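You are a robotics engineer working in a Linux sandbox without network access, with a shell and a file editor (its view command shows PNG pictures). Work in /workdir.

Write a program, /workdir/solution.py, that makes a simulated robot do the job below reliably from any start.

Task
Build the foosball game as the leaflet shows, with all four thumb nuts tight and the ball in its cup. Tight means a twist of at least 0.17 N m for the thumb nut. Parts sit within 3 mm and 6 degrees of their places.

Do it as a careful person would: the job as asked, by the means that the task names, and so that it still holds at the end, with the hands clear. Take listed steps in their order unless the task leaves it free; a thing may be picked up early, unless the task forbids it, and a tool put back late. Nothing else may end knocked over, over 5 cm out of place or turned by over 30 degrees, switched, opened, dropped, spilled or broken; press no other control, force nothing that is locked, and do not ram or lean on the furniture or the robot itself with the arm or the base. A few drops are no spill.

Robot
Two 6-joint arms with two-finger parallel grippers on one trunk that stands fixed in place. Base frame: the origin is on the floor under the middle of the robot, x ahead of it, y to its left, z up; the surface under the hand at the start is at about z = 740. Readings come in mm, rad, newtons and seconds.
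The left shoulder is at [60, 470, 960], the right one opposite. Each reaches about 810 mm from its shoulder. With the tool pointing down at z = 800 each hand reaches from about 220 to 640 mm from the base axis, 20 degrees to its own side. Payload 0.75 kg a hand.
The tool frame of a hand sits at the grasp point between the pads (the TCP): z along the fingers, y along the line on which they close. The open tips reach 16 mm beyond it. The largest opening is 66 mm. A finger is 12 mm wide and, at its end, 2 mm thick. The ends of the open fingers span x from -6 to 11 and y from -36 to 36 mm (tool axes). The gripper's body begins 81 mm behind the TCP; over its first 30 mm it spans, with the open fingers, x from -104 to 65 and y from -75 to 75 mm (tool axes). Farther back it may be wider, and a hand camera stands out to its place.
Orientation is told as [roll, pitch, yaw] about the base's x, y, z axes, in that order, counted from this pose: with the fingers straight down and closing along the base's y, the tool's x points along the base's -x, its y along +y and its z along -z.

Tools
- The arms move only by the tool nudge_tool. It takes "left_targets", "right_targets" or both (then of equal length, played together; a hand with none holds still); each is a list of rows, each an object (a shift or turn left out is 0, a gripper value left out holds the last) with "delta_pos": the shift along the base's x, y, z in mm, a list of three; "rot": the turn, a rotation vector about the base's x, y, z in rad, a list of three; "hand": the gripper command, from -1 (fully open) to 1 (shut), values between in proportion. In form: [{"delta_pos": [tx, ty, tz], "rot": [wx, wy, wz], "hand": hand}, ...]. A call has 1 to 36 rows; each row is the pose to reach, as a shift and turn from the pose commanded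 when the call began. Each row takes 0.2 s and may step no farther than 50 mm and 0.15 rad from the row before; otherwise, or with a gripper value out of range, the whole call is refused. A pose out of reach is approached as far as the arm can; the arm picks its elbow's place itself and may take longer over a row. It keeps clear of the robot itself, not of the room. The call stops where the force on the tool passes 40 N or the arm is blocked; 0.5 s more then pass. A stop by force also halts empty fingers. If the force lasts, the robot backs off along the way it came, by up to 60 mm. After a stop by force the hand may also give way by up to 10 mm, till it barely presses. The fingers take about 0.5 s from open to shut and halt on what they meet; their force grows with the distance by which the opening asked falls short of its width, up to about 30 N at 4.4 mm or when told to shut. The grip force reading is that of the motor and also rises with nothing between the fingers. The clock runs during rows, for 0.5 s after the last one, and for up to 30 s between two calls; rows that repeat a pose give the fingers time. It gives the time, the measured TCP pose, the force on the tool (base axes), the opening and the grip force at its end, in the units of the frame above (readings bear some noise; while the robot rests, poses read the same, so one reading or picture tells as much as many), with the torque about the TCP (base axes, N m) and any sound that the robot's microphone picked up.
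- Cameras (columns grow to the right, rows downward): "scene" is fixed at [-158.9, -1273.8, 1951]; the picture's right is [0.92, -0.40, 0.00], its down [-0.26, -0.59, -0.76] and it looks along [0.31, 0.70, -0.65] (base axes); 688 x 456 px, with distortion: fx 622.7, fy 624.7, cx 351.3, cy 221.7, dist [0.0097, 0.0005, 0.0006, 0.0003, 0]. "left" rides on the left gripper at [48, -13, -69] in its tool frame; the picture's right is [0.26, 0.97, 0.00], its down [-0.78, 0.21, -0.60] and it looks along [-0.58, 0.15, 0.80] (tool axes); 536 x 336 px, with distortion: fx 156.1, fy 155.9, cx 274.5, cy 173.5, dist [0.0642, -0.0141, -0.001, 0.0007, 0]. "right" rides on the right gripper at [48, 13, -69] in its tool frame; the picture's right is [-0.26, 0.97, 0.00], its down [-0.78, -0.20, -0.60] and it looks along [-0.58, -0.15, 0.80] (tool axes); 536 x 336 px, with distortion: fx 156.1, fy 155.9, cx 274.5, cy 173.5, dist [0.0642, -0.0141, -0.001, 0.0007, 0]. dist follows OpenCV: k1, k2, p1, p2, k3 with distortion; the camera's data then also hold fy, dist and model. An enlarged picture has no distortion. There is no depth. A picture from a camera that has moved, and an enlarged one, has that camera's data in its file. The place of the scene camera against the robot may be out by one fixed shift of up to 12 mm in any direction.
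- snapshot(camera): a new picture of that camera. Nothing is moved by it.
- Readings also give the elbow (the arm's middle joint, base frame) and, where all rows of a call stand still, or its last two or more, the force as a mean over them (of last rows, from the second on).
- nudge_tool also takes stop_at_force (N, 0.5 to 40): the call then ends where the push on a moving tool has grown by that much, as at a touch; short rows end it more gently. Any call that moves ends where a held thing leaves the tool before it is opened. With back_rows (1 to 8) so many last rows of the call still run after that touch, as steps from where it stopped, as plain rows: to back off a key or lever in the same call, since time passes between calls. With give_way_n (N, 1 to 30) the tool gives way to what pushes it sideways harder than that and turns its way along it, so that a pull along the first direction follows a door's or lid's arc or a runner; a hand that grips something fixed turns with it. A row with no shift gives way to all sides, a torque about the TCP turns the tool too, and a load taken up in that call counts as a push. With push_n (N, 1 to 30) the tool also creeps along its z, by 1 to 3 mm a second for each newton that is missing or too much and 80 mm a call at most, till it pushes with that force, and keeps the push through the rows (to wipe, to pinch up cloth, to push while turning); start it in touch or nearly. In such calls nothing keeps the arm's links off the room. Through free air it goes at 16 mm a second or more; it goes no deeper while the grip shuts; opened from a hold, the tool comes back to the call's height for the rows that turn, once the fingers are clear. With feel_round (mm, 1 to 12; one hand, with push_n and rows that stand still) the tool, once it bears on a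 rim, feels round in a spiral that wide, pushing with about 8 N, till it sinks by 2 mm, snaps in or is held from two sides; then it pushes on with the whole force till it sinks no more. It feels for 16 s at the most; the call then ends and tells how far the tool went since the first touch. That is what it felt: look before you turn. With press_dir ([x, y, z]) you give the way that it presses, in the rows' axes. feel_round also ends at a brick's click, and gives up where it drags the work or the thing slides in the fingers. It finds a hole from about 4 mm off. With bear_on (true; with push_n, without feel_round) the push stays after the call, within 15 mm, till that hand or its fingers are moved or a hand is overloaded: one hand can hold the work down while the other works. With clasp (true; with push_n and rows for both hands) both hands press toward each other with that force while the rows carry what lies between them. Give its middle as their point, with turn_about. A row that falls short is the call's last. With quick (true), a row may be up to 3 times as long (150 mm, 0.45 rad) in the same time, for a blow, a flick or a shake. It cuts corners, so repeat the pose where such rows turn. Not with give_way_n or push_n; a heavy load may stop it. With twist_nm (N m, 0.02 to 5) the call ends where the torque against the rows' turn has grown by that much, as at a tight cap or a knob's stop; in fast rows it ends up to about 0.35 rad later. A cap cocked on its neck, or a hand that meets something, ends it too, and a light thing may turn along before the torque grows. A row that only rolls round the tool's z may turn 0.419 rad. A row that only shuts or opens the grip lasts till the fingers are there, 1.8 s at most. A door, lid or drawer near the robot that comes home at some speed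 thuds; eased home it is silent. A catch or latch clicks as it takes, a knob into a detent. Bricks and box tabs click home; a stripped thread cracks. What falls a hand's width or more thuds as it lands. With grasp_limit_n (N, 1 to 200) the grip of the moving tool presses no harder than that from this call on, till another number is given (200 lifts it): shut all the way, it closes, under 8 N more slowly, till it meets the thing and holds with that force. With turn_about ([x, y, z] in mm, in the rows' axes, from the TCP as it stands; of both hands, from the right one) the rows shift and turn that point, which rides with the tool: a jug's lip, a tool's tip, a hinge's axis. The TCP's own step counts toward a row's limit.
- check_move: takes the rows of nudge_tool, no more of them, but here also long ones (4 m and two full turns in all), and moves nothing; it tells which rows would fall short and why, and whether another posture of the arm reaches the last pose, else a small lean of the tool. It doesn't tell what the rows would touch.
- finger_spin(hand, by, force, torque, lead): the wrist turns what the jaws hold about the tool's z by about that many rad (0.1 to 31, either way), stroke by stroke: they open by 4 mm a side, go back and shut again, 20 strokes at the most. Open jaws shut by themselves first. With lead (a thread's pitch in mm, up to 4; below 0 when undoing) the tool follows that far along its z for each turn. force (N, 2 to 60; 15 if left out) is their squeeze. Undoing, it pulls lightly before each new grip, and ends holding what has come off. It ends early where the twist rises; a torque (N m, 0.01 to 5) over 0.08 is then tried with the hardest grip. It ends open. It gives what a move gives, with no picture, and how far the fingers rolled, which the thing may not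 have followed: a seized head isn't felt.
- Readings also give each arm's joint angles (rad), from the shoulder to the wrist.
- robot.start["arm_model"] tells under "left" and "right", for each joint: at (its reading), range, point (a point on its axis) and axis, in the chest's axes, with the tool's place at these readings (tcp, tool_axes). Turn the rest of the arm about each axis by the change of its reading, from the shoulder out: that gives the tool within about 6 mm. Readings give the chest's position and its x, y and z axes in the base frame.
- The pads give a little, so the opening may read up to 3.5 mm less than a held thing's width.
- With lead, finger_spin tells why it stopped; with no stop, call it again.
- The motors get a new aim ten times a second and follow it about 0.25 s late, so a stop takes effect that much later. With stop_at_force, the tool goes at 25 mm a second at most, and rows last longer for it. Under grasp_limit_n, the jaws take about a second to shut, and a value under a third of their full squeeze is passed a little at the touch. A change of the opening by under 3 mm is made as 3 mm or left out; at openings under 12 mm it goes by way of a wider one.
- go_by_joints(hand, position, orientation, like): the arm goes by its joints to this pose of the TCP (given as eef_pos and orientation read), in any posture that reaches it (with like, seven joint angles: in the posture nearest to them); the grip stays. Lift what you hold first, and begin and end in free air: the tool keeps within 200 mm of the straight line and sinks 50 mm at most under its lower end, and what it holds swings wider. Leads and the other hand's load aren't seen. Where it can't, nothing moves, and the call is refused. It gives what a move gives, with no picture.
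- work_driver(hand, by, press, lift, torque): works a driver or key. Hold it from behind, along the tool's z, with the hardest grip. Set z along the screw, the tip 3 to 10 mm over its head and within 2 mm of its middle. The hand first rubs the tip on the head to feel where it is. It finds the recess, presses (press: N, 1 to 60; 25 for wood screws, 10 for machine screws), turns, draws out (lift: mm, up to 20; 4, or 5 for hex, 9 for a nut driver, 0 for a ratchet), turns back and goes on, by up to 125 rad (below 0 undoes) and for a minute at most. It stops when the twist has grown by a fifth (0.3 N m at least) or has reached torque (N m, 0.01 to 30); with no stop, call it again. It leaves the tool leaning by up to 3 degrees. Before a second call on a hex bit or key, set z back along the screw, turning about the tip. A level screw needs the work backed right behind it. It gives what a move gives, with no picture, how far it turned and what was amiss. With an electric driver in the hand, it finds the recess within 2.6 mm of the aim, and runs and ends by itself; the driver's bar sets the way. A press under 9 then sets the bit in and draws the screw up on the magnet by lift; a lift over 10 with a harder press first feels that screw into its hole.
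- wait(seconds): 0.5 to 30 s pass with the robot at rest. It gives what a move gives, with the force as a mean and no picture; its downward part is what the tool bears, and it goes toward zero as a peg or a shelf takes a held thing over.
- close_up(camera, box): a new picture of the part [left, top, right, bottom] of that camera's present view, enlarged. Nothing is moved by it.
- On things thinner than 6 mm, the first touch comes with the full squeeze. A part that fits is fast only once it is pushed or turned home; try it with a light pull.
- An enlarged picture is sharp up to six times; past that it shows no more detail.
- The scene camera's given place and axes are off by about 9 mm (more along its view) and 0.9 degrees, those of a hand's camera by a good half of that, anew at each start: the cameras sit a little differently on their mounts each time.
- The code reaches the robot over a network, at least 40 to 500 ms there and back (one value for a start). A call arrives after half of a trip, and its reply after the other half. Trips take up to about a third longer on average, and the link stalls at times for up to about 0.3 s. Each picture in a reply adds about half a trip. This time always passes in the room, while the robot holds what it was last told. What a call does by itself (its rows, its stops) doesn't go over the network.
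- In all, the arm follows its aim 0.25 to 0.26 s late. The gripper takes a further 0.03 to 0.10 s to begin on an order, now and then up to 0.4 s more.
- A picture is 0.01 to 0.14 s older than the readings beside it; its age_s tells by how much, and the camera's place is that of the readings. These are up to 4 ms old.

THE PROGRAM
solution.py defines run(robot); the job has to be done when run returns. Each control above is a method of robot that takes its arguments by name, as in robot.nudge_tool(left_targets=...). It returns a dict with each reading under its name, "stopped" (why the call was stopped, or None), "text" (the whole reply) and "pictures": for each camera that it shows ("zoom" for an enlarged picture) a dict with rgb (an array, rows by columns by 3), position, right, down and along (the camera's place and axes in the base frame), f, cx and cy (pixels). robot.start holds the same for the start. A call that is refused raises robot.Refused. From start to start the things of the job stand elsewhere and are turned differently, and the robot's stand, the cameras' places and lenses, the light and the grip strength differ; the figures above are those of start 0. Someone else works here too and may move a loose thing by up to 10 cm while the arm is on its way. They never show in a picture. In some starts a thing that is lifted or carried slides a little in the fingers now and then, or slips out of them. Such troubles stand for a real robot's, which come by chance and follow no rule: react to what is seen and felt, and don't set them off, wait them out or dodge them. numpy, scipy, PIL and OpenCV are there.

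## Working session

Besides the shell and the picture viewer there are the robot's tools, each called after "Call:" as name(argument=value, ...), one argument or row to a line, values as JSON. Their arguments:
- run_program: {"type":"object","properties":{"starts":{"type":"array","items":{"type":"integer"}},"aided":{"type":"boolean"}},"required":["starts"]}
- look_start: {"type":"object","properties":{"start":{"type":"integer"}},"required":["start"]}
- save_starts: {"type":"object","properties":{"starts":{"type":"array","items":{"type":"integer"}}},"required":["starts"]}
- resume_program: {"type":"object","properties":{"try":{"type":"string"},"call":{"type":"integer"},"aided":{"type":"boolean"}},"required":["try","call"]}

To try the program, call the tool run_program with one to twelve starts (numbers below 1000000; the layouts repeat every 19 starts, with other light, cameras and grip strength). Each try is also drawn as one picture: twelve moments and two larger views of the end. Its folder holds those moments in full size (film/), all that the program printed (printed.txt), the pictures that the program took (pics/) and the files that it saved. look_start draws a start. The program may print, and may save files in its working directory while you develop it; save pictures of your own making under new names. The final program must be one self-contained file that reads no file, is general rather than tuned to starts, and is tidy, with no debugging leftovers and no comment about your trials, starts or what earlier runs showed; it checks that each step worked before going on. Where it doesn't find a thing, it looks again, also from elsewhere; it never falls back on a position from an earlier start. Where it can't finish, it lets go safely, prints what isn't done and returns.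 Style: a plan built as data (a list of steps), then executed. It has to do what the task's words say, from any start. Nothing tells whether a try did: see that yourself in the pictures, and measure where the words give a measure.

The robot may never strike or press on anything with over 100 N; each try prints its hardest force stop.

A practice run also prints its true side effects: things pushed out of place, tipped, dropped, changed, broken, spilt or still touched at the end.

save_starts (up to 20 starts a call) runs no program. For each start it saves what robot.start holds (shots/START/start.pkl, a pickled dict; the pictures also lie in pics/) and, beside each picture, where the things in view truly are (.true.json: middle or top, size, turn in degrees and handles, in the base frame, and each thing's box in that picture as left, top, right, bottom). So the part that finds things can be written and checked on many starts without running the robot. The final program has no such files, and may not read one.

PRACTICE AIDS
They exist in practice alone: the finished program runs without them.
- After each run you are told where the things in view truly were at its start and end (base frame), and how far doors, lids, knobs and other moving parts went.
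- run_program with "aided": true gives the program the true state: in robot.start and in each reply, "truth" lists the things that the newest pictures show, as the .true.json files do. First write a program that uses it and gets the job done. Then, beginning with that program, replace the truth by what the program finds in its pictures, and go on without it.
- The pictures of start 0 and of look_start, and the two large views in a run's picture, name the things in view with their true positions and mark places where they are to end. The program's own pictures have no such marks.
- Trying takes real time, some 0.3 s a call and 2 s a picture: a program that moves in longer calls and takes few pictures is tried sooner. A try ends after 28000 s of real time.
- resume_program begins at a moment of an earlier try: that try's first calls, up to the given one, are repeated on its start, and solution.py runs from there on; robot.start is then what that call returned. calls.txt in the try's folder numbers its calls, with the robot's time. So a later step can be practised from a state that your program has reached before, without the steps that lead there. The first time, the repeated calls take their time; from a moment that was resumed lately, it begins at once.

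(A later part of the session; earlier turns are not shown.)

```bash
cd /workdir; cat src/m_scout.py src/j_table.py
```

```text
# ---------------------------------------------------------------- getting about and looking

PARKING = np.array([250.0, 520.0, 1020.0])
OVERVIEWS = ((500, 0), (500, 200), (500, -200), (620, 0), (380, 0))
TILES = (((-20, 0), (-20, 180), (-20, 330), (-20, 480)),
         ((-170, 130), (130, 130), (130, 360), (-170, 360), (-20, 630)))
NOOKS = ([((s * 75, t * 105, 8), (70, 12)) for s in SIDES for t in SIDES] + [((s * 175, 0, 8), (18, 85)) for s in SIDES]
         + [((s * 65, 0, PITCH_LEVEL + 8), (60, 60)) for s in SIDES])


def patch_at(point, half_x, half_y):
    return np.asarray(point, float) + block((-half_x, -half_y, 0), (half_x, half_y, 0))


def near_edge(views, table):
    """The table's edge toward the robot: the innermost long straight edge before all that stands on it."""
    feet = np.vstack([thing.corners() for thing in [table.cabinet] + table.fixtures])
    ys = table.cabinet.pose[1, 3] + np.arange(-440, 441, 20)
    lines = grid(np.arange(STAND_FRONT - 30, 480, 3), np.arange(-0.14, 0.141, 0.014))
    lines = lines[(feet[:, 0] - lines[:, :1] - lines[:, 1:] * feet[:, 1]).min(1) > 14]
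    if not len(lines):
        return feet[:, 0].min(), 0.0
    points = np.stack(np.broadcast_arrays(lines[:, :1] + lines[:, 1:] * ys, ys, TABLE), -1)
    steps, counts = 0.0, 6.0
    for view in views:
        before, after = (view.project(points + EX * side)[0] for side in (-6, 6))
        seen = view.shows(before) & view.shows(after)
        steps = steps + (np.tanh((view.sample(after) - view.sample(before)) / 0.3) * seen[..., None]).sum(1)
        counts = counts + seen.sum(1)
    scores = np.linalg.norm(steps, axis=1) / counts
    middles = lines @ (1, ys.mean())
    inner = middles[scores >= max(0.6 * scores.max(), min(0.25, scores.max()))].max()
    best = np.argmax(scores * (np.abs(middles - inner) < 14))
    record("edge", None, line=lines[best], score=scores[best], top=scores.max())
    return tuple(lines[best]) if scores[best] > 0.2 else (feet[:, 0].min(), 0.0)


def mesh_of(view, place, side):
    """How much fine pattern a view shows on the wide face of a goal at x = 16 * side."""
    face = grid([15.0 * side], np.arange(-18, 18, 0.4), np.arange(12, 34, 0.4))
    shown = view.sample(view.project(apply(place, face))[0].reshape(90, -1, 2))[..., 2]
    return float(np.median(np.abs(cv2.GaussianBlur(shown, (0, 0), 1.0) - cv2.GaussianBlur(shown, (0, 0), 4.0))))


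class Scout:
    """Moves the arms through free air, and keeps the list of what is on the table true by looking.

    Glare can spoil a thing's edges; `leniency` is how much weaker a match than usual is accepted.
    """

    def __init__(self, robot):
        self.arms = [Arm(robot, side) for side in ("left", "right")]
        self.table, self.parked = Table(flat_pose(*OVERVIEWS[0], TABLE)), set()
        self.leniency = 0.0

    def park(self, arm):
        if arm not in self.parked:
            arm.follow(route(arm, pose(PARKING * (1, arm.sign, 1), DOWN), self.table.relief()))
            self.parked.add(arm)

    def go(self, arm, goal, load=None, opening=None):
        """Brings a hand to a pose over all that stands about, once the other hand is out of the way."""
        self.park(self.arms[1 - self.arms.index(arm)])
        self.parked.discard(arm)
        bulk = () if load is None else [apply(load.hold, load.thing.kind.bulk)]
        arm.follow(route(arm, goal, self.table.relief(load and load.thing), *bulk), opening)

    def face(self, points, distance, arms=None, directions=None, blockers=()):
        """Turns a camera on these points, from above unless directions are given; tells whose it is, or None."""
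        target, relief, offers = points.mean(0), self.table.relief(), []
        for arm in arms or self.arms:
            outward = unit((target - arm.link.shoulder) * (1, 1, 0))
            slants = [outward * math.sin(angle * DEG) - EZ * math.cos(angle * DEG) for angle in range(0, 60, 11)]
            cost, tool = viewpoint(arm, points, distance, slants if directions is None else directions, relief, blockers)
            offers.append((cost + 0.17 * (arm in self.parked), arm, tool))
        _, arm, tool = min(offers, key=lambda offer: offer[0])
        if tool is None:
            return None
        self.go(arm, tool, opening=OPEN)
        return arm

    # The cabinet.

    def spot_cabinet(self):
        """Finds the cabinet without knowing where it is."""
        for x, y in [self.table.cabinet.pose[:2, 3], *OVERVIEWS]:
            area = patch_at((x, y, TABLE + 30), 220, 220)
            arm = self.face(area, 400)
            if arm:
                view = arm.look(area)
                quality, place = find(built(tuple(self.table.seated)), [Colours(view)], [], within(area.mean(0), 400), (0,))
                record("spot", view, [(CABINET, place)] * (place is not None), quality=quality)
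                if quality > 0.42:
                    return self.table.move_cabinet(levelled(place, TABLE))
        raise Trouble("the cabinet is not to be seen")

    def sight_cabinet(self, arm, views, shift=3.0):
        """The cabinet's pose as this hand sees it; it may have moved by about `shift`."""
        table = self.table
        doubt = arm.doubt(table.cabinet.pose[:3, 3]) + spread((0, 0, shift / 2.5), (shift, shift, 0))
        found = fit(views, CABINET, table.cabinet.pose, doubt, table.bodies(table.cabinet))
        record("cabinet", views, [(CABINET, found.pose)], share=found.share, count=found.count)
        if found.share < 0.4 - 0.6 * self.leniency or found.count < 30:
            raise Trouble("the cabinet is not where it was")
        table.move_cabinet(levelled(found.pose, TABLE))
        return found.pose

    def anchored(self, views, cabinet):
        """The views that show the cabinet at this pose, moved so that they show it where the table has it."""
        for view in views:
            view.pose = self.table.cabinet.pose @ inverse(cabinet) @ view.pose
        return views

    def locate_cabinet(self):
        """Looks at the cabinet from above, and for it if it has been moved; gives the views."""
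        for shift in (8.0, 15.0):
            arm = self.face(self.table.cabinet.corners(), 290)
            try:
                if arm:
                    views = [arm.look(self.table.cabinet.corners(15))]
                    return self.anchored(views, self.sight_cabinet(arm, views, shift))
            except Trouble:
                pass
            self.spot_cabinet()
        raise Trouble("the cabinet is not to be seen")

    def calibrate(self):
        for _ in range(3):
            self.spot_cabinet()
            calibration = Calibration(self.arms, self.table.cabinet.pose)
            for arm in sorted(self.arms, key=lambda a: a in self.parked):
                self.go(arm, calibration.stance(arm, *STANCES[0]))
                if not calibration.measure(arm):
                    break
            else:
                return self.table.move_cabinet(calibration.cabinet)
        raise Trouble("the cameras could not be calibrated")

    # The loose things.

    def scan(self, tiles):
        """Views of the table on both sides of the cabinet, and wide ones from near it."""
        views, wide = [], []
        for arm in sorted(self.arms, key=lambda a: a in self.parked):
            for x, y in tiles:
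                area = patch_at(self.table.cabinet.pose[:3, 3] + (x, arm.sign * y, 5), 260, 140)
                if self.face(area, 430, [arm]):
                    views.append(arm.look(area))
                    record("tile", views[-1])
                    if y < 200:
                        wide.append(arm.look())
        return views, wide

    def scan_nooks(self):
        """Views of the places in and round the cabinet that its walls hide from most sides."""
        cabinet, views = self.table.cabinet, []
        slants = [turn(EZ * heading * DEG) @ (lean, 0, -1) for lean in (0.25, 0.7) for heading in range(0, 360, 45)]
        for middle, (x, y) in sorted(NOOKS, key=lambda nook: apply(cabinet.pose, nook[0])[1]):
            area = apply(cabinet.pose, middle + grid((-x, 0, x), (-y, 0, y), [0]))
            slants.sort(key=lambda slant: slant @ (area.mean(0) - cabinet.middle))
            arm = self.face(area, 260, directions=slants[:12], blockers=self.table.bodies())
            if arm:
                views.append(arm.look(patch_at(area.mean(0), 120, 120)))
                record("nook", views[-1])
        return views, []

    def survey(self, kinds):
        """Finds a loose thing of each of these kinds, and all that stands about."""
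        table, views, wide, missing, found = self.table, [], [], list(kinds), []
        centre = table.cabinet.pose[:3, 3]
        for tiles, levels in ((TILES[0], LOW_LEVELS), (TILES[1], LOW_LEVELS), (None, ALL_LEVELS)):
            more, wider = self.scan(tiles) if tiles else self.scan_nooks()
            views, wide = views + more, wide + wider
            if not table.fixtures:
                quality, place = find(LEAFLET, [Colours(view) for view in wide], [table.cabinet.body], within(centre + EX * 300, 330))
                record("found", None, kind=LEAFLET.name, quality=quality, pose=place)
                table.fixtures = [Thing(LEAFLET, place)] if quality > 0.35 else []
            colours = [Colours(view, table.masks()) for view in views]
            for c, thing in itertools.product(colours, table.assembly + found):
                c.claim(*thing.body)
            known = table.bodies(*table.loose) + [thing.body for thing in found]
            for thing in find_all(missing, colours, known, lambda kind: table.odds(kind, centre, 700), levels):
                found.append(thing)
                missing.remove(thing.kind)
            table.loose = list(found)
            if not missing:
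                break
        if not any(thing.kind in (RACK, TRAY) for thing in table.fixtures):
            self.find_boards(colours)
            table.edge = near_edge(wide, table)
            table.loose = [thing for thing in found if table.bears(thing.middle)]

    def find_boards(self, colours):
        """Finds the rack under the rods and the tray under the other parts."""
        table = self.table
        for kind in (RACK, TRAY):
            on_it = [t.middle for t in table.loose if (t.kind in RODS.values()) == (kind is RACK)]
            quality, place = find(kind, colours, table.bodies(), within(np.median(on_it or [table.cabinet.middle], axis=0), 160))
            record("found", None, kind=kind.name, quality=quality, pose=place)
            table.fixtures += [Thing(kind, place)] if quality > 0.25 else []

    def refit(self, views, thing, doubt, weakest=0.0):
        """Fits a thing anew; gives the share of its edges that show, or 0 if the views or the worst of them show too few."""
        found = fit(views, thing.kind.shape, thing.pose, doubt + thing.kind.sway(thing.pose), self.table.bodies(thing))
        record(thing.kind.name, views, [(thing.kind.shape, found.pose)], share=found.share, count=found.count, weakest=found.weakest)
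        if found.share < 0.44 - self.leniency or found.weakest < weakest - self.leniency or found.count < 12:
            return 0.0
        thing.pose = found.pose
        return found.share

    def recognise(self, views, thing, radius, sure):
        """Fits a loose thing anew and, unless that is `sure`, looks for it within a radius; tells whether it shows."""
        table, kind, known, eye = self.table, thing.kind, self.table.bodies(thing), views[0].eye
        colours = [Colours(view, table.masks()) for view in views]
        for c, other in itertools.product(colours, table.assembly + table.loose):
            if other is not thing and other.kind.key == kind.key:
                c.claim(*other.body)
        quality, place = judge(kind, colours, thing.pose, loose_doubt(kind, thing.pose, 6, 5, eye), known)
        quality *= in_sight(colours, kind, place) > 0.7
        record("kept", views, [(kind.shape, place)], kind=kind, quality=quality)
        if quality < sure:
            anew = find(kind, colours, known, table.odds(kind, thing.middle, radius), ALL_LEVELS)
            quality, place = max((quality + 0.03, place), anew, key=lambda offer: offer[0])
            record("refound", views, [(kind.shape, place)], kind=kind, quality=quality)
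        if quality < 0.57 - 0.6 * self.leniency:
            return False
        thing.pose = place
        thing.pose = shifted(place, (eye - thing.middle) * table.sunken(thing) / (eye[2] - thing.middle[2]))
        return True

    def inspect(self, thing):
        """Takes two near looks at a loose thing and its neighbours, and looks for it if it has been moved."""
        table, kind = self.table, thing.kind
        for margin in (35, 150):
            area = thing.corners(margin) * (1, 1, 0) + EZ * thing.middle[2]
            arm = self.face(area, np.clip(110 + 0.7 * kind.shape.reach + 1.3 * margin, 170, 360), blockers=table.bodies(thing))
            if not arm:
                continue
            views = [arm.look(area)]
            self.go(arm, beside(arm, arm.tool, 45, table.relief()))
            views.append(arm.look(area))
            if self.recognise(views, thing, kind.shape.reach + margin, 0.8):
                for other in table.loose:
                    if other is not thing and all(view.shows(view.project(other.corners())[0], 0).all() for view in views):
                        self.recognise(views, other, other.kind.shape.reach + 10, 0.68)
                return self.orient_goal(thing) if kind is GOAL else None
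        table.loose.remove(thing)
        table.phantoms.append(thing)
        raise Trouble(f"the {kind.name} is not where it was")

    def orient_goal(self, goal):
        """From above a goal looks the same both ways round: its wide faces tell which one has the net."""
        meshes = {}
        for side in SIDES:
            face = apply(goal.pose, grid([16.0 * side], (-22, 22), (14, 46)))
            directions = [turn(EZ * aside * DEG) @ goal.pose[:3, :3] @ (-side * math.sin(angle * DEG), 0, -math.cos(angle * DEG))
                          for angle in (42, 32, 55) for aside in (0, -25, 25)]
            arm = self.face(face, 170, directions=directions, blockers=self.table.bodies(goal))
            if arm:
                view = arm.look(goal.corners(12))
                self.refit([view], goal, loose_doubt(GOAL, goal.pose, 2, 2.5, view.eye))
                meshes[side] = mesh_of(view, goal.pose, side)
                record("mesh", view, [goal.body], side=side, mesh=meshes[side])
        if meshes.get(-1, 0.01) > meshes.get(1, 0.01):
            goal.pose = goal.pose @ spins(2)[1]


# ---------------------------------------------------------------- what stands where

CELL, MAP_ORIGIN, MAP_SIZE = 2.0, np.array([60.0, -800.0]), np.array([480, 800])
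STAND_FRONT, STAND_TOP = 175.0, 825.0


@functools.lru_cache(maxsize=80)
def stamp(shape, packed_pose):
    """The cells of the map under a body, and its heights there."""
    place = np.frombuffer(packed_pose).reshape(4, 4)
    corners = (apply(place, shape.corners)[:, :2] - MAP_ORIGIN) / CELL
    low = np.clip(corners.min(0).astype(int), 0, MAP_SIZE - 1)
    high = np.clip(corners.max(0).astype(int) + 2, low + 1, MAP_SIZE)
    heights = from_above(shape, place, grid(*map(np.arange, low, high)) * CELL + MAP_ORIGIN)[0]
    return tuple(map(slice, low, high)), heights.reshape(high - low).astype(np.float32)


class Relief:
    """The height of the highest thing over each spot."""

    def __init__(self, bodies, edge=(0.0, 0.0)):
        heights = np.full(MAP_SIZE, TABLE, np.float32)
        xs, ys = (low + CELL * np.arange(size) for low, size in zip(MAP_ORIGIN, MAP_SIZE))
        heights[xs[:, None] < edge[0] + edge[1] * ys] = 0
        heights[xs < STAND_FRONT] = STAND_TOP
        for shape, place in bodies:
            cells, tops = stamp(shape, place.tobytes())
            heights[cells] = np.maximum(heights[cells], tops)
        self.layers = {0: heights}

    def layer(self, margin):
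        """The greatest height within a margin of each spot; with a margin below 0, the least."""
        if margin not in self.layers:
            disc = cv2.getStructuringElement(cv2.MORPH_ELLIPSE, (2 * int(abs(margin) / CELL) + 1,) * 2)
            self.layers[margin] = (cv2.dilate if margin > 0 else cv2.erode)(self.layers[0], disc)
        return self.layers[margin]

    def under(self, points, margin=0):
        x, y = np.moveaxis(np.clip((points[..., :2] - MAP_ORIGIN) / CELL + 0.5, 0, MAP_SIZE - 1).astype(int), -1, 0)
        return self.layer(margin)[x, y]

    def gap(self, points, margin=0):
        """How high the lowest of each set of points is over what lies under it."""
        return (points[..., 2] - self.under(points, margin)).min(-1)


class Table:
    """All that is known to be on the table, and its near edge: x at y = 0, and its slope."""

    def __init__(self, cabinet):
        self.cabinet, self.edge = Thing(FRAME, cabinet), (STAND_FRONT, 0.0)
        self.fixtures, self.loose, self.seated, self.phantoms = [], [], {}, []

    @property
    def assembly(self):
        return [self.cabinet, *self.seated.values()]

    def bodies(self, *without):
        return [thing.body for thing in self.assembly + self.fixtures + self.loose if thing not in without]

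    def masks(self):
        """The leaflet's pictures must not be taken for parts."""
        return [thing.body for thing in self.fixtures if thing.kind is LEAFLET]

    def relief(self, *without):
        return Relief(self.bodies(*without), self.edge)

    def bears(self, points):
        """Whether points are on the table's side of its edge."""
        return points[..., 0] > self.edge[0] + self.edge[1] * points[..., 1]

    def odds(self, kind, centre, radius):
        """The odds for a thing to rest at points within a radius; they are less where one was looked for in vain."""
        relief, overhang = self.relief(*self.loose), 100 * (kind.shape.reach > 30)

        def at(points):
            lowest, highest, level = relief.under(points, -12), relief.under(points, 16), points[..., 2]
            odds = 1.0 * within(centre, radius)(points) * self.bears(points) * (level > lowest - 18) * (level < highest + 30 + overhang)
            for thing in self.phantoms:
                odds = odds * np.where(within(thing.middle, 20 * (thing.kind is kind))(points), 0.8, 1)
            return odds

        return at

    def sunken(self, thing):
        """How deep a thing seems to be in the table or the tray, where it cannot be."""
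        corners = apply(thing.pose, thing.kind.shape.corners)
        lowest = corners[corners[:, 2] < corners[:, 2].min() + 1.5]
        ground = min(np.median(self.relief(*self.loose).under(lowest)), TABLE + BOARD)
        return max(0.0, ground - lowest[:, 2].min())

    def inside(self):
        """The loose things that lie in or on the cabinet."""
        local = inverse(self.cabinet.pose)
        return [t for t in self.loose if (np.abs(apply(local, t.middle) - (0, 0, 100)) < (147, 85, 75)).all()]

    def move_cabinet(self, place):
        change = place @ np.linalg.inv(self.cabinet.pose)
        for thing in self.assembly + self.inside():
            thing.pose = change @ thing.pose


# ---------------------------------------------------------------- the gripper's bulk

def finger_points():
    """Points on both shut fingers, tips first."""
    points = []
    for z in (16, 12, 7, 0, -8, -18, -30, -44, -60, -76):
        share = min((16 - z) / 60, 1)
        xs = np.linspace(-2.5 - 20 * share, 8 + 14 * share, 3 + int(3 * share))
        points += [(x, s * (0.1 + y), z) for x in xs for y in (4.7 * share, 1.7 + 23.3 * share) for s in SIDES]
    return np.array(points)


FINGER_POINTS, TIP_POINTS = finger_points(), 12
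BODY_POINTS = np.vstack([
    grid(np.linspace(-25, 25, 4), np.linspace(-75, 75, 10), [-75]), grid((38, 52, 66), (-36, -12, 12, 36), (-65, -92)),
    grid(np.linspace(-110, -50, 5), (-25, 0, 25), [-89]), grid([-110], (-25, 0, 25), (-112, -135)),
    grid((-40, 0, 40), (-40, 0, 40), (-135, -180, -230))])
GRAZE = 8.0
PAD, CAMERA = np.array([2.7, 0.0, 16.0]), np.array([48.0, 0.0, -69.0])


def carried(tools, points):
    """Points in the tool's frame (one set, or a set for each), at each of these tool poses."""
    return points @ np.swapaxes(tools[..., :3, :3], -1, -2) + tools[..., None, :3, 3]


def opened(openings):
    return FINGER_POINTS + np.sign(FINGER_POINTS * EY) * np.asarray(openings, float)[..., None, None] / 2


BULK = np.vstack([opened(OPEN)[::3], opened(OPEN)[:TIP_POINTS], BODY_POINTS])


def cramped(tools):
    """Whether the hand would be so near the robot's own stand that it isn't let go there."""
    near = tools[..., 0, 3] < STAND_FRONT + 260
    bulk = carried(tools[near], BULK)
    near[near] = ((bulk[..., 0] < STAND_FRONT + 14) & (bulk[..., 2] < STAND_TOP + 12)).any(-1)
    return near


def snags(relief, tools, openings):
    """What it costs that the gripper comes near other things at these poses; inf where it would strike them."""
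    fingers = carried(tools, opened(openings))
    cost = sum(price * (relief.gap(fingers, margin) < 0.3) for margin, price in ((0, GRAZE), (2, 1.8), (4, 0.6), (8, 0.25)))
    strikes = (relief.gap(fingers[:, :TIP_POINTS]) < 0.3) | (relief.gap(fingers) < -14)
    return np.where(strikes | (relief.gap(carried(tools, BODY_POINTS), 8) < 2), np.inf, cost)


def roomiest(arm, tools, relief):
    """The first of these poses that the open hand reaches well clear of everything; else the best of them."""
    tools = np.array([arm.within_reach(tool) for tool in tools])
    return tools[np.argmax(np.minimum(relief.gap(carried(tools, BULK), 8), 6) + np.minimum(arm.room(tools), 0) - 50 * cramped(tools))]


def beside(arm, tool, distance, relief):
    """A pose at one side of this one, from which a second look tells how far away things are."""
    sides = sorted(SIDES, key=lambda side: -min(arm.room(tool @ pose(EY * side * distance)), 20))
    return roomiest(arm, [shifted(tool @ pose(EY * side * distance), EZ * rise) for rise in (5, 25, 45) for side in sides], relief)


def route(arm, goal, relief, load=np.zeros((0, 3))):
    """Readings along a way to a tool pose: straight up, across no higher than needed, and straight down."""
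    start, bulk = arm.tool, np.vstack([BULK, opened(0)[:TIP_POINTS], load])

    def column(tool, level, pull):
        heights = np.linspace(0, max(0.0, level - tool[2, 3]), int(max(0.0, level - tool[2, 3]) / 25) + 2)
        return [arm.within_reach(shifted(tool, EZ * h), pull * (h == heights[-1])) for h in heights[1:]]

    for pull, rise in itertools.product((0, 90), range(0, 260, 25)):
        level = min(start[2, 3], goal[2, 3]) + rise
        up, down = column(start, level, pull), column(goal, level, pull)
        across = arm.arc(up[-1], down[-1])
        tools = [up[-1]] + [arm.tool_at(read) for read in across]
        tools = np.array(tools + [between(a, b, 0.5) for a, b in zip(tools, tools[1:])])
        if relief.gap(carried(tools, bulk), 16).min() > 16:
            return [arm.reading_for(tool) for tool in up] + across + [arm.reading_for(tool) for tool in down[-2::-1] + [goal]]
    raise Trouble(f"there is no free way for the {arm.side} arm")


def viewpoint(arm, points, distance, directions, relief, bodies=()):
    """The cost of the best tool pose from which the camera sees these points along one of the directions, and the pose.

    Earlier directions are preferred. The fingers hide the lower part of the picture.
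    """
    target, best = points.mean(0), (np.inf, None)
    for rank, direction in enumerate(unit(directions)):
        eye = target - distance * direction
        rays = unit(points - eye)
        hidden = (cast(bodies, eye, rays)[0] < np.linalg.norm(points - eye, axis=1) - 25).mean()
        cameras = pose(eye, swing(EZ, direction)) @ spins(24) @ pose(rotation=turn(-EX * 30 * DEG))
        tools = cameras @ inverse(arm.mount)
        x, y, z = np.moveaxis(rays @ cameras[:, :3, :3], -1, 0)
        missed = ((np.abs(x) > 1.6 * z) | (y < -1.07 * z) | (y > -0.2 * z)).mean(1)
        swung = np.abs(arm.link.angles(tools)[:, 5] - arm.read[5])
        costs = 0.1 * rank + 3 * missed + 3 * hidden + 0.02 * swung
        costs[(arm.room(tools) < 4) | (relief.gap(carried(tools, BULK), 16) < 20)] = np.inf
        if costs.min() < best[0]:
            best = costs.min(), tools[costs.argmin()]
    return best
```

```bash
cd /workdir; cat src/o_builder.py src/l_station.py
```

```text
# ---------------------------------------------------------------- working through the plan

ATTEMPTS = 7


class Builder(Hands):
    """Carries out the steps of the plan, and starts a step afresh where something goes wrong."""

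    def __init__(self, robot):
        super().__init__(robot)
        self.done, self.failed_grasps = [], []
        self.tries, self.relay_costs = dict.fromkeys(PLAN, 0), dict.fromkeys(PLAN, RELAY_COST)

    @property
    def waiting(self):
        return [step for step in PLAN if step not in self.done]

    def margin(self, step):
        """The reach to spare that a step is planned with; it grows with each setback."""
        return float(np.clip(5 + 5 * self.tries[step], 10, 25))

    def needs(self):
        """What each waiting step still asks of the cabinet's station."""
        return {step: [Need.to_seat(step, self.arms, self.table, self.relay_costs[step], self.margin(step))
                       for _ in range(step not in self.table.seated)]
                + [Need.to_tighten(step, self.arms) for _ in range(step.screwed)] for step in self.waiting}

    def candidates(self, step):
        """The loose things that suit a step; one that lies in the cabinet has to go first."""
        return ([thing for thing in self.table.inside() if thing.kind is step.kind]
                or [thing for thing in self.table.loose if thing.kind is step.kind])

    def make_room(self, step):
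        """Once the score bars are on, no pin is left to draw the cabinet by: all that follows has to be in reach."""
        table, needs = self.table, self.needs()
        firm = needs.pop(step) + [Need.to_take(thing, self.arms, table) for thing in table.inside() if thing.kind is step.kind]
        later, things = sum(needs.values(), []), self.candidates(step) * (step not in table.seated)
        if all(hemmed_in(thing, self.arms, table) for thing in things):
            firm += [Berth(thing) for thing in things[:1]]
        if step.kind in BARS.values() and len(needs) == 1:
            firm, later = firm + later, [Need.to_take(table.seated[rod], self.arms, table) for rod in SLIDING]
        self.station(firm, later)

    def next_step(self):
        """The step of the present stage that is easiest as the cabinet stands."""
        here, needs = station_of(self.table.cabinet.pose), self.needs()
        return min((step for step in needs if step.stage == self.waiting[0].stage),
                   key=lambda step: sum(need.cost(*here)[0] for need in needs[step]))

    def plan(self, step, thing, relays=True):
        return plan_leg(self.arms, self.table, thing, step, self.margin(step), self.failed_grasps, relays)

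    def choose(self, step):
        """The leg for the handiest loose thing that suits a step, once the hand hovers before it."""
        things = self.candidates(step)
        if len(things) > 1:
            things.sort(key=lambda thing: getattr(self.plan(step, thing, False), "cost", np.inf))
        for thing in things:
            self.inspect(thing)
            for again in (True, True, False):
                leg = self.plan(step, thing)
                if not leg or leg.cost > 3 * self.relay_costs[step] + 8 + 10 * (thing.pose[2, 2] < 0.8):
                    break
                record("leg", None, arm=leg.arm.side, cost=leg.cost, last=leg.last, start=leg.tool, end=leg.end @ leg.grasp)
                if self.hover(leg) or not again:
                    return leg
        self.relay_costs[step] += 5
        raise Trouble(f"no hand can bring a {step.kind.name} to its seat")

    def review(self):
        """Looks where the rods have crept to, and whether all that nothing holds down is still in its seat."""
        table, views = self.table, self.locate_cabinet()
        for step in [step for step in self.done if not step.screwed]:
            thing, sliding = table.seated[step], step in SLIDING
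            doubt = spread(0.2, (5.5, 0.4, 0.4), thing.pose) + thing.kind.sway(thing.pose) if sliding else spread(1, 1.5)
            found = fit(views, thing.kind.shape, thing.pose, doubt, table.bodies(thing))
            shows = found.share > 0.42 and (sliding or norm((found.pose - thing.pose)[:2, 3]) < 4.5)
            record("reviewed", None, kind=thing.kind, share=found.share, count=found.count, shows=shows)
            if shows and sliding:
                thing.pose = found.pose
            over = Relief([table.seated[other].body for other in table.seated if other.stage > step.stage])
            if shows or found.count < 15 or over.gap(apply(thing.pose, thing.kind.skin)) < 0 or self.tries[step] > ATTEMPTS:
                continue
            self.done.remove(step)
            table.loose.append(table.seated.pop(step))
            if not self.is_seated(step, thing):
                raise Trouble(f"the {thing.kind.name} has left its seat")
            self.done.append(step)

    def fetch(self, step):
        """Brings a thing to the step's seat, by way of other places where no single grasp will do."""
        table = self.table
        self.tries[step] += 1
        missing = [s.kind for s in self.waiting if s not in table.seated]
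        if sum(thing.kind is step.kind for thing in table.loose) < min(missing.count(step.kind), 1 + (self.tries[step] in (2, 3))):
            self.survey(missing)
        for thing in self.candidates(step):
            if norm((thing.pose - table.cabinet.pose @ step.seat)[:2, 3]) < 12 and self.is_seated(step, thing):
                return
        self.make_room(step)
        self.review()
        for _ in range(4):
            leg = self.choose(step)
            self.failed_grasps.append(leg.tool)
            self.take(leg)
            if leg.last:
                self.insert(step, leg.end)
                if not self.is_seated(step, leg.thing, leg.arm):
                    raise Trouble(f"the {step.kind.name} is not in its seat")
                return
            self.set_down(leg.end, leg.openings[1])
        raise Trouble(f"the {step.kind.name} does not get nearer to its seat")

    def carry_out(self, step):
        """Does a step, unless one of an earlier stage has come undone and has to go first."""
        if step.stage > self.waiting[0].stage:
            return
        if step not in self.table.seated:
            self.fetch(step)
        if step.screwed:
            self.make_room(step)
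            self.tighten(step)
        self.done.append(step)
        self.failed_grasps.clear()

    def free_hands(self):
        """Puts down what a hand still holds, opens the hands and lifts them clear."""
        load = self.load
        if load and load.held:
            arm, kind = load.arm, load.thing.kind
            arm.glide(arm.within_reach(shifted(arm.tool, EZ * 28)), 6)
            relief, middle = self.table.relief(load.thing), load.thing.middle[:2]
            rest = kind.settled(arm.tool @ load.hold)[0]
            poses = np.vstack([pose(EZ * rise) @ leanings(kind, rest, False)[0] for rise in (0, 6)])
            places = spots(kind, rest, relief, self.table.cabinet.pose, lambda xy: np.linalg.norm(xy - middle, axis=1), 400)
            choices = [load.ends(spot @ poses, 0.5 * poses[:, 2, 3] + 0.04 * (spot[2, 3] - TABLE) + 4 * narrow, relief)
                       for spot, narrow in places]
            best = min(choices, key=lambda ends: ends.cost[0], default=None)
            if best and best.possible[0]:
                self.set_down(best.pose[0], best.opening[0])
        elif load:
            load.thing.pose = load.arm.tool @ load.hold
        for arm in self.arms:
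            if arm not in self.parked:
                self.let_go(arm, min(arm.opening + 12, OPEN))

    def attempt(self, title, action, *arguments):
        """Tells whether the action worked within a few attempts."""
        for count in range(ATTEMPTS):
            self.leniency = min(0.04 * count, 0.12)
            try:
                if count:
                    self.free_hands()
                    self.locate_cabinet()
                action(*arguments)
                return True
            except Trouble as trouble:
                print(f"{title}: {trouble}")
                record("trouble", None, text=str(trouble))
        return False

    def prepare(self):
        self.calibrate()
        self.survey([step.kind for step in PLAN])

    def withdraw(self):
        self.free_hands()
        for arm in self.arms:
            self.park(arm)

    def finish(self):
        for step in SLIDING:
            if not self.attempt(step.title, self.centre, step):
                print(f"not done: centring the {step.title}")
        self.attempt("checking the game", self.review)

    def build(self):
        going = self.attempt("looking round", self.prepare)
        while going and self.waiting:
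            record("checkpoint", None, builder=self)
            step = self.next_step()
            going = self.attempt(step.title, self.carry_out, step)
            if not self.waiting:
                record("checkpoint", None, builder=self)
                self.finish()
        self.attempt("clearing the hands", self.withdraw)


def run(robot):
    builder = Builder(robot)
    builder.build()
    for step in builder.waiting:
        print(f"not done: {step.title}")


# ---------------------------------------------------------------- where the cabinet should stand
#
# The arms don't reach every seat where the cabinet first stands, so a hand draws it by a stud or pin.
# A station is the cabinet's centre, as a complex number, and its yaw.

TOW_STEP, TOW_REACH, TOW_RADIUS = 15.0, 655.0, 150.0
NUT_GRIP = 20.0


def flat(points):
    return points[..., 0] + 1j * points[..., 1]


def station_of(place):
    return np.array([flat(place[:3, 3])]), np.array([yaw_of(place)])


def towed(centres, yaws, pins, shifts):
    """The stations after pins are drawn by small shifts: the cabinet trails behind them on its feet."""
    levers = pins * np.exp(1j * yaws)
    turned = yaws + (levers.conjugate() * shifts).imag / (TOW_RADIUS ** 2 + np.abs(levers) ** 2)
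    return centres + levers + shifts - pins * np.exp(1j * turned), turned


@functools.lru_cache(maxsize=None)
def ways_into(step):
    """The grasps, tool poses in the cabinet's frame and costs with which a step's thing can be seated."""
    frame = flat_pose(500, 0, TABLE)
    there = [(s.kind.shape, frame @ s.seat) for s in PLAN if s.stage <= step.stage and s is not step]
    grasps = grasps_of(step.kind)
    relief = Relief([(CABINET, frame)] + there)
    grasp, tools, costs = Ends(None, grasps, *seatings(step.kind, frame @ step.release), relief, steepest=STEEP).all
    good = np.isfinite(costs)
    return grasp[good], inverse(frame) @ tools[good], (costs + grasps.costs[grasp])[good]


class Need:
    """What one piece of work costs at each station.

    It is done at a point; its options are (arm, wrists, costs), all in the cabinet's frame.
    `margin` is the reach to spare that it wants.
    """

    def __init__(self, point, options, margin=4.0):
        self.point, self.options, self.margin = flat(point), [], margin
        for arm, wrists, costs in options:
            order = np.argsort(costs)
            kept = order[np.unique(np.rint(wrists[order, :2] / 22), axis=0, return_index=True)[1]]
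            kept = kept[costs[kept] < costs.min(initial=np.inf) + 7]
            self.options.append((arm.link, wrists[kept], costs[kept]))

    @classmethod
    def to_seat(cls, step, arms, table, relay_cost, margin):
        grasp, tools, costs = ways_into(step)
        kind, options = step.kind, []
        relay = np.full(len(grasps_of(kind).tools), relay_cost + (7 if kind.shape.slender else 2))
        scenes = [(*takings(thing), table.relief(thing)) for thing in table.loose if thing.kind is kind]
        for arm in arms:
            picks = np.min([relay] + [Ends(arm, grasps_of(kind), *scene).cost for scene in scenes], axis=0)
            options.append((arm, arm.link.wrist(tools) + EZ * 27, costs + picks[grasp]))
        return cls(step.seat[:3, 3], options, margin)

    @classmethod
    def to_take(cls, thing, arms, table):
        """For a thing that is in the cabinet."""
        _, tools, costs = Ends(None, grasps_of(thing.kind), *takings(thing), table.relief(thing)).all
        local, good = inverse(table.cabinet.pose), np.isfinite(costs)
        return cls(apply(local, thing.middle), [(arm, arm.link.wrist(local @ tools[good]) + EZ * 27, 0.5 * costs[good]) for arm in arms])

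    @classmethod
    def to_tighten(cls, step, arms):
        point = step.seat[:3, 3]
        return cls(point, [(arm, point[None] + EZ * (NUT_GRIP + arm.link.hand), np.zeros(1)) for arm in arms])

    def cost(self, centres, yaws):
        best = np.full(len(centres), np.inf)
        for link, wrists, costs in self.options:
            across = np.abs(centres[:, None] + np.exp(1j * yaws)[:, None] * flat(wrists) - flat(link.shoulder))
            spare = link.longest - np.hypot(across, TABLE + wrists[:, 2] - link.shoulder[2])
            prices = np.interp(spare, (-400, -3, 0.3 * self.margin, self.margin, self.margin + 15), (100, 25, 7, 1.2, 0))
            best = np.minimum(best, (costs + prices).min(1, initial=100))
        return best + np.interp((centres + np.exp(1j * yaws) * self.point).real - STAND_FRONT, (0, 58, 68), (40, 14, 0))


class Berth:
    """What it costs that the cabinet leaves a hand too little room round a loose thing."""

    def __init__(self, thing):
        self.points = flat(thing.corners())

    def cost(self, centres, yaws):
        local = (self.points - centres[:, None]) * np.exp(-1j * yaws)[:, None]
        gaps = np.hypot(np.maximum(np.abs(local.real) - 150, 0), np.maximum(np.abs(local.imag) - 85, 0))
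        return np.interp(gaps.min(1), (0, 110), (12, 0))


def hemmed_in(thing, arms, table):
    """Whether the cabinet keeps the hands from a thing that lies beside it."""
    costs = [min(Ends(arm, grasps_of(thing.kind), *takings(thing), relief).cost.min() for arm in arms)
             for relief in (table.relief(thing), table.relief(thing, *table.assembly))]
    return thing not in table.inside() and costs[0] > costs[1] + 4


class Hazards:
    """What it costs that the cabinet, with its rods, comes near other things or near the table's edge."""

    SIDE = np.r_[np.linspace(-147, 147, 25) + 85j, 147 + 1j * np.linspace(-85, 85, 14), 174 + 1j * np.linspace(-33, 33, 6),
                 160 + 33j, 160 - 33j]
    FOOT = np.array([147 + 85j, 122 + 85j, 147 + 60j, 122 + 60j])
    OUTLINES = ((5, np.r_[FOOT, -FOOT, FOOT.conj(), -FOOT.conj()]), (13, np.r_[SIDE, -SIDE]), (50, np.array([-10, 10]) - 112j),
                (63, flat(grid((-105, 35), (-160, -140, -120))) * np.array([[1], [-1]])))

    def __init__(self, table):
        heights = table.relief(*table.assembly, *table.loose).layer(0)
        parts = Relief([thing.body for thing in table.loose if thing not in table.inside()]).layer(16)
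        heights[parts > Relief([]).layer(16)] = np.inf
        self.edge, self.maps = table.edge, []
        for level, _ in self.OUTLINES:
            clear = (heights < TABLE + level).astype(np.uint8)
            outside, inside = (CELL * cv2.distanceTransform(mask, cv2.DIST_L2, 5) for mask in (clear, 1 - clear))
            self.maps.append(5 * np.exp(-outside / 4) + inside)

    def cost(self, centres, yaws):
        turns, worst = np.exp(1j * yaws)[:, None], []
        for (_, outline), prices in zip(self.OUTLINES, self.maps):
            cells = (centres[:, None] + turns * outline.ravel() - flat(MAP_ORIGIN)) / CELL + (0.5 + 0.5j)
            worst.append(prices[cells.real.astype(int).clip(0, MAP_SIZE[0] - 1), cells.imag.astype(int).clip(0, MAP_SIZE[1] - 1)].max(1))
        feet = centres[:, None] + turns * flat(block((-134.5, -72.5), (134.5, 72.5)))
        inset = (feet.real - self.edge[0] - self.edge[1] * feet.imag).min(1)
        return np.max(worst, axis=0) + np.interp(inset, (-100, 0, 8, 20), (200, 5, 0.6, 0))


def plan_tow(table, arms, firm, later, made, held, former):
    """The best series of pulls, each as (pin, heading, number of steps); it is empty if the cabinet best stays.

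    The firm needs have to be met; for the later ones it could be moved again. The more pulls have been `made`,
    the more another has to gain. `held` is a pin in the hand. The rest of the `former` series stays in the race.
    """
    def burden(centres, yaws):
        return (sum(2 * need.cost(centres, yaws) for need in firm + [hazards])
                + sum(np.interp(need.cost(centres, yaws), (0, 7, 25, 100), (0, 7, 8, 16)) for need in later))

    hazards, tops = Hazards(table), apply(table.cabinet.pose, PINS)
    moves = grid(np.nonzero(table.relief().under(tops) < tops[:, 2] + 1)[0], np.arange(0, 360, 30)).astype(int)
    centres, yaws = station_of(table.cabinet.pose)
    spent, series, seen = np.array([0.4 + 0.15 * made if made else 3.0]), np.zeros((1, 0, 3), int), {}
    best = burden(centres, yaws)[0] - 0.3, []
    for depth in range(10 if len(moves) else 0):
        pins, headings = np.tile(moves, (len(centres), 1)).T
        centres, yaws, spent, series = (np.repeat(v, len(moves), 0) for v in (centres, yaws, spent, series))
        spent, shifts = spent + (1.0 if depth else 1.0 * (pins != held)), TOW_STEP * np.exp(1j * headings * DEG)
        begin, reached = centres + flat(PINS[pins]) * np.exp(1j * yaws), []
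        for count in range(1, 7):
            centres, yaws = towed(centres, yaws, flat(PINS[pins]), shifts)
            stretch = np.min([np.maximum(np.abs(begin - flat(arm.link.shoulder)),
                                         np.abs(begin + count * shifts - flat(arm.link.shoulder))) for arm in arms], axis=0)
            spent = spent + 0.1 + hazards.cost(centres, yaws) + np.where(stretch > TOW_REACH, 1e3, 0)
            reached.append((centres, yaws, spent, np.hstack([series, np.c_[pins, headings, 0 * pins + count][:, None]])))
        centres, yaws, spent, series = map(np.concatenate, zip(*reached))
        cells = np.rint(np.c_[centres.real / 9, centres.imag / 9, yaws / (4 * DEG)]) @ (1, 1e3, 1e6)
        order = np.argsort(spent)
        order = order[spent[order] < min(best[0], 1e3)]
        loyal = np.nonzero((series == former[:depth + 1]).all((1, 2)))[0].tolist() if depth < len(former) else []
        kept = np.array(loyal + [k for k in order[np.unique(cells[order], return_index=True)[1]] if spent[k] < seen.get(cells[k], 1e3)], int)
        if not len(kept):
            break
        seen.update(zip(cells[kept], spent[kept]))
        totals = spent[kept] + burden(centres[kept], yaws[kept])
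        if totals.min() < best[0]:
            best = totals.min(), series[kept[totals.argmin()]].tolist()
        totals[:len(loyal)] = 0
        kept = kept[np.argsort(totals)[:120]]
        centres, yaws, spent, series = centres[kept], yaws[kept], spent[kept], series[kept]
    record("series", None, total=best[0], series=best[1])
    return best[1]
```

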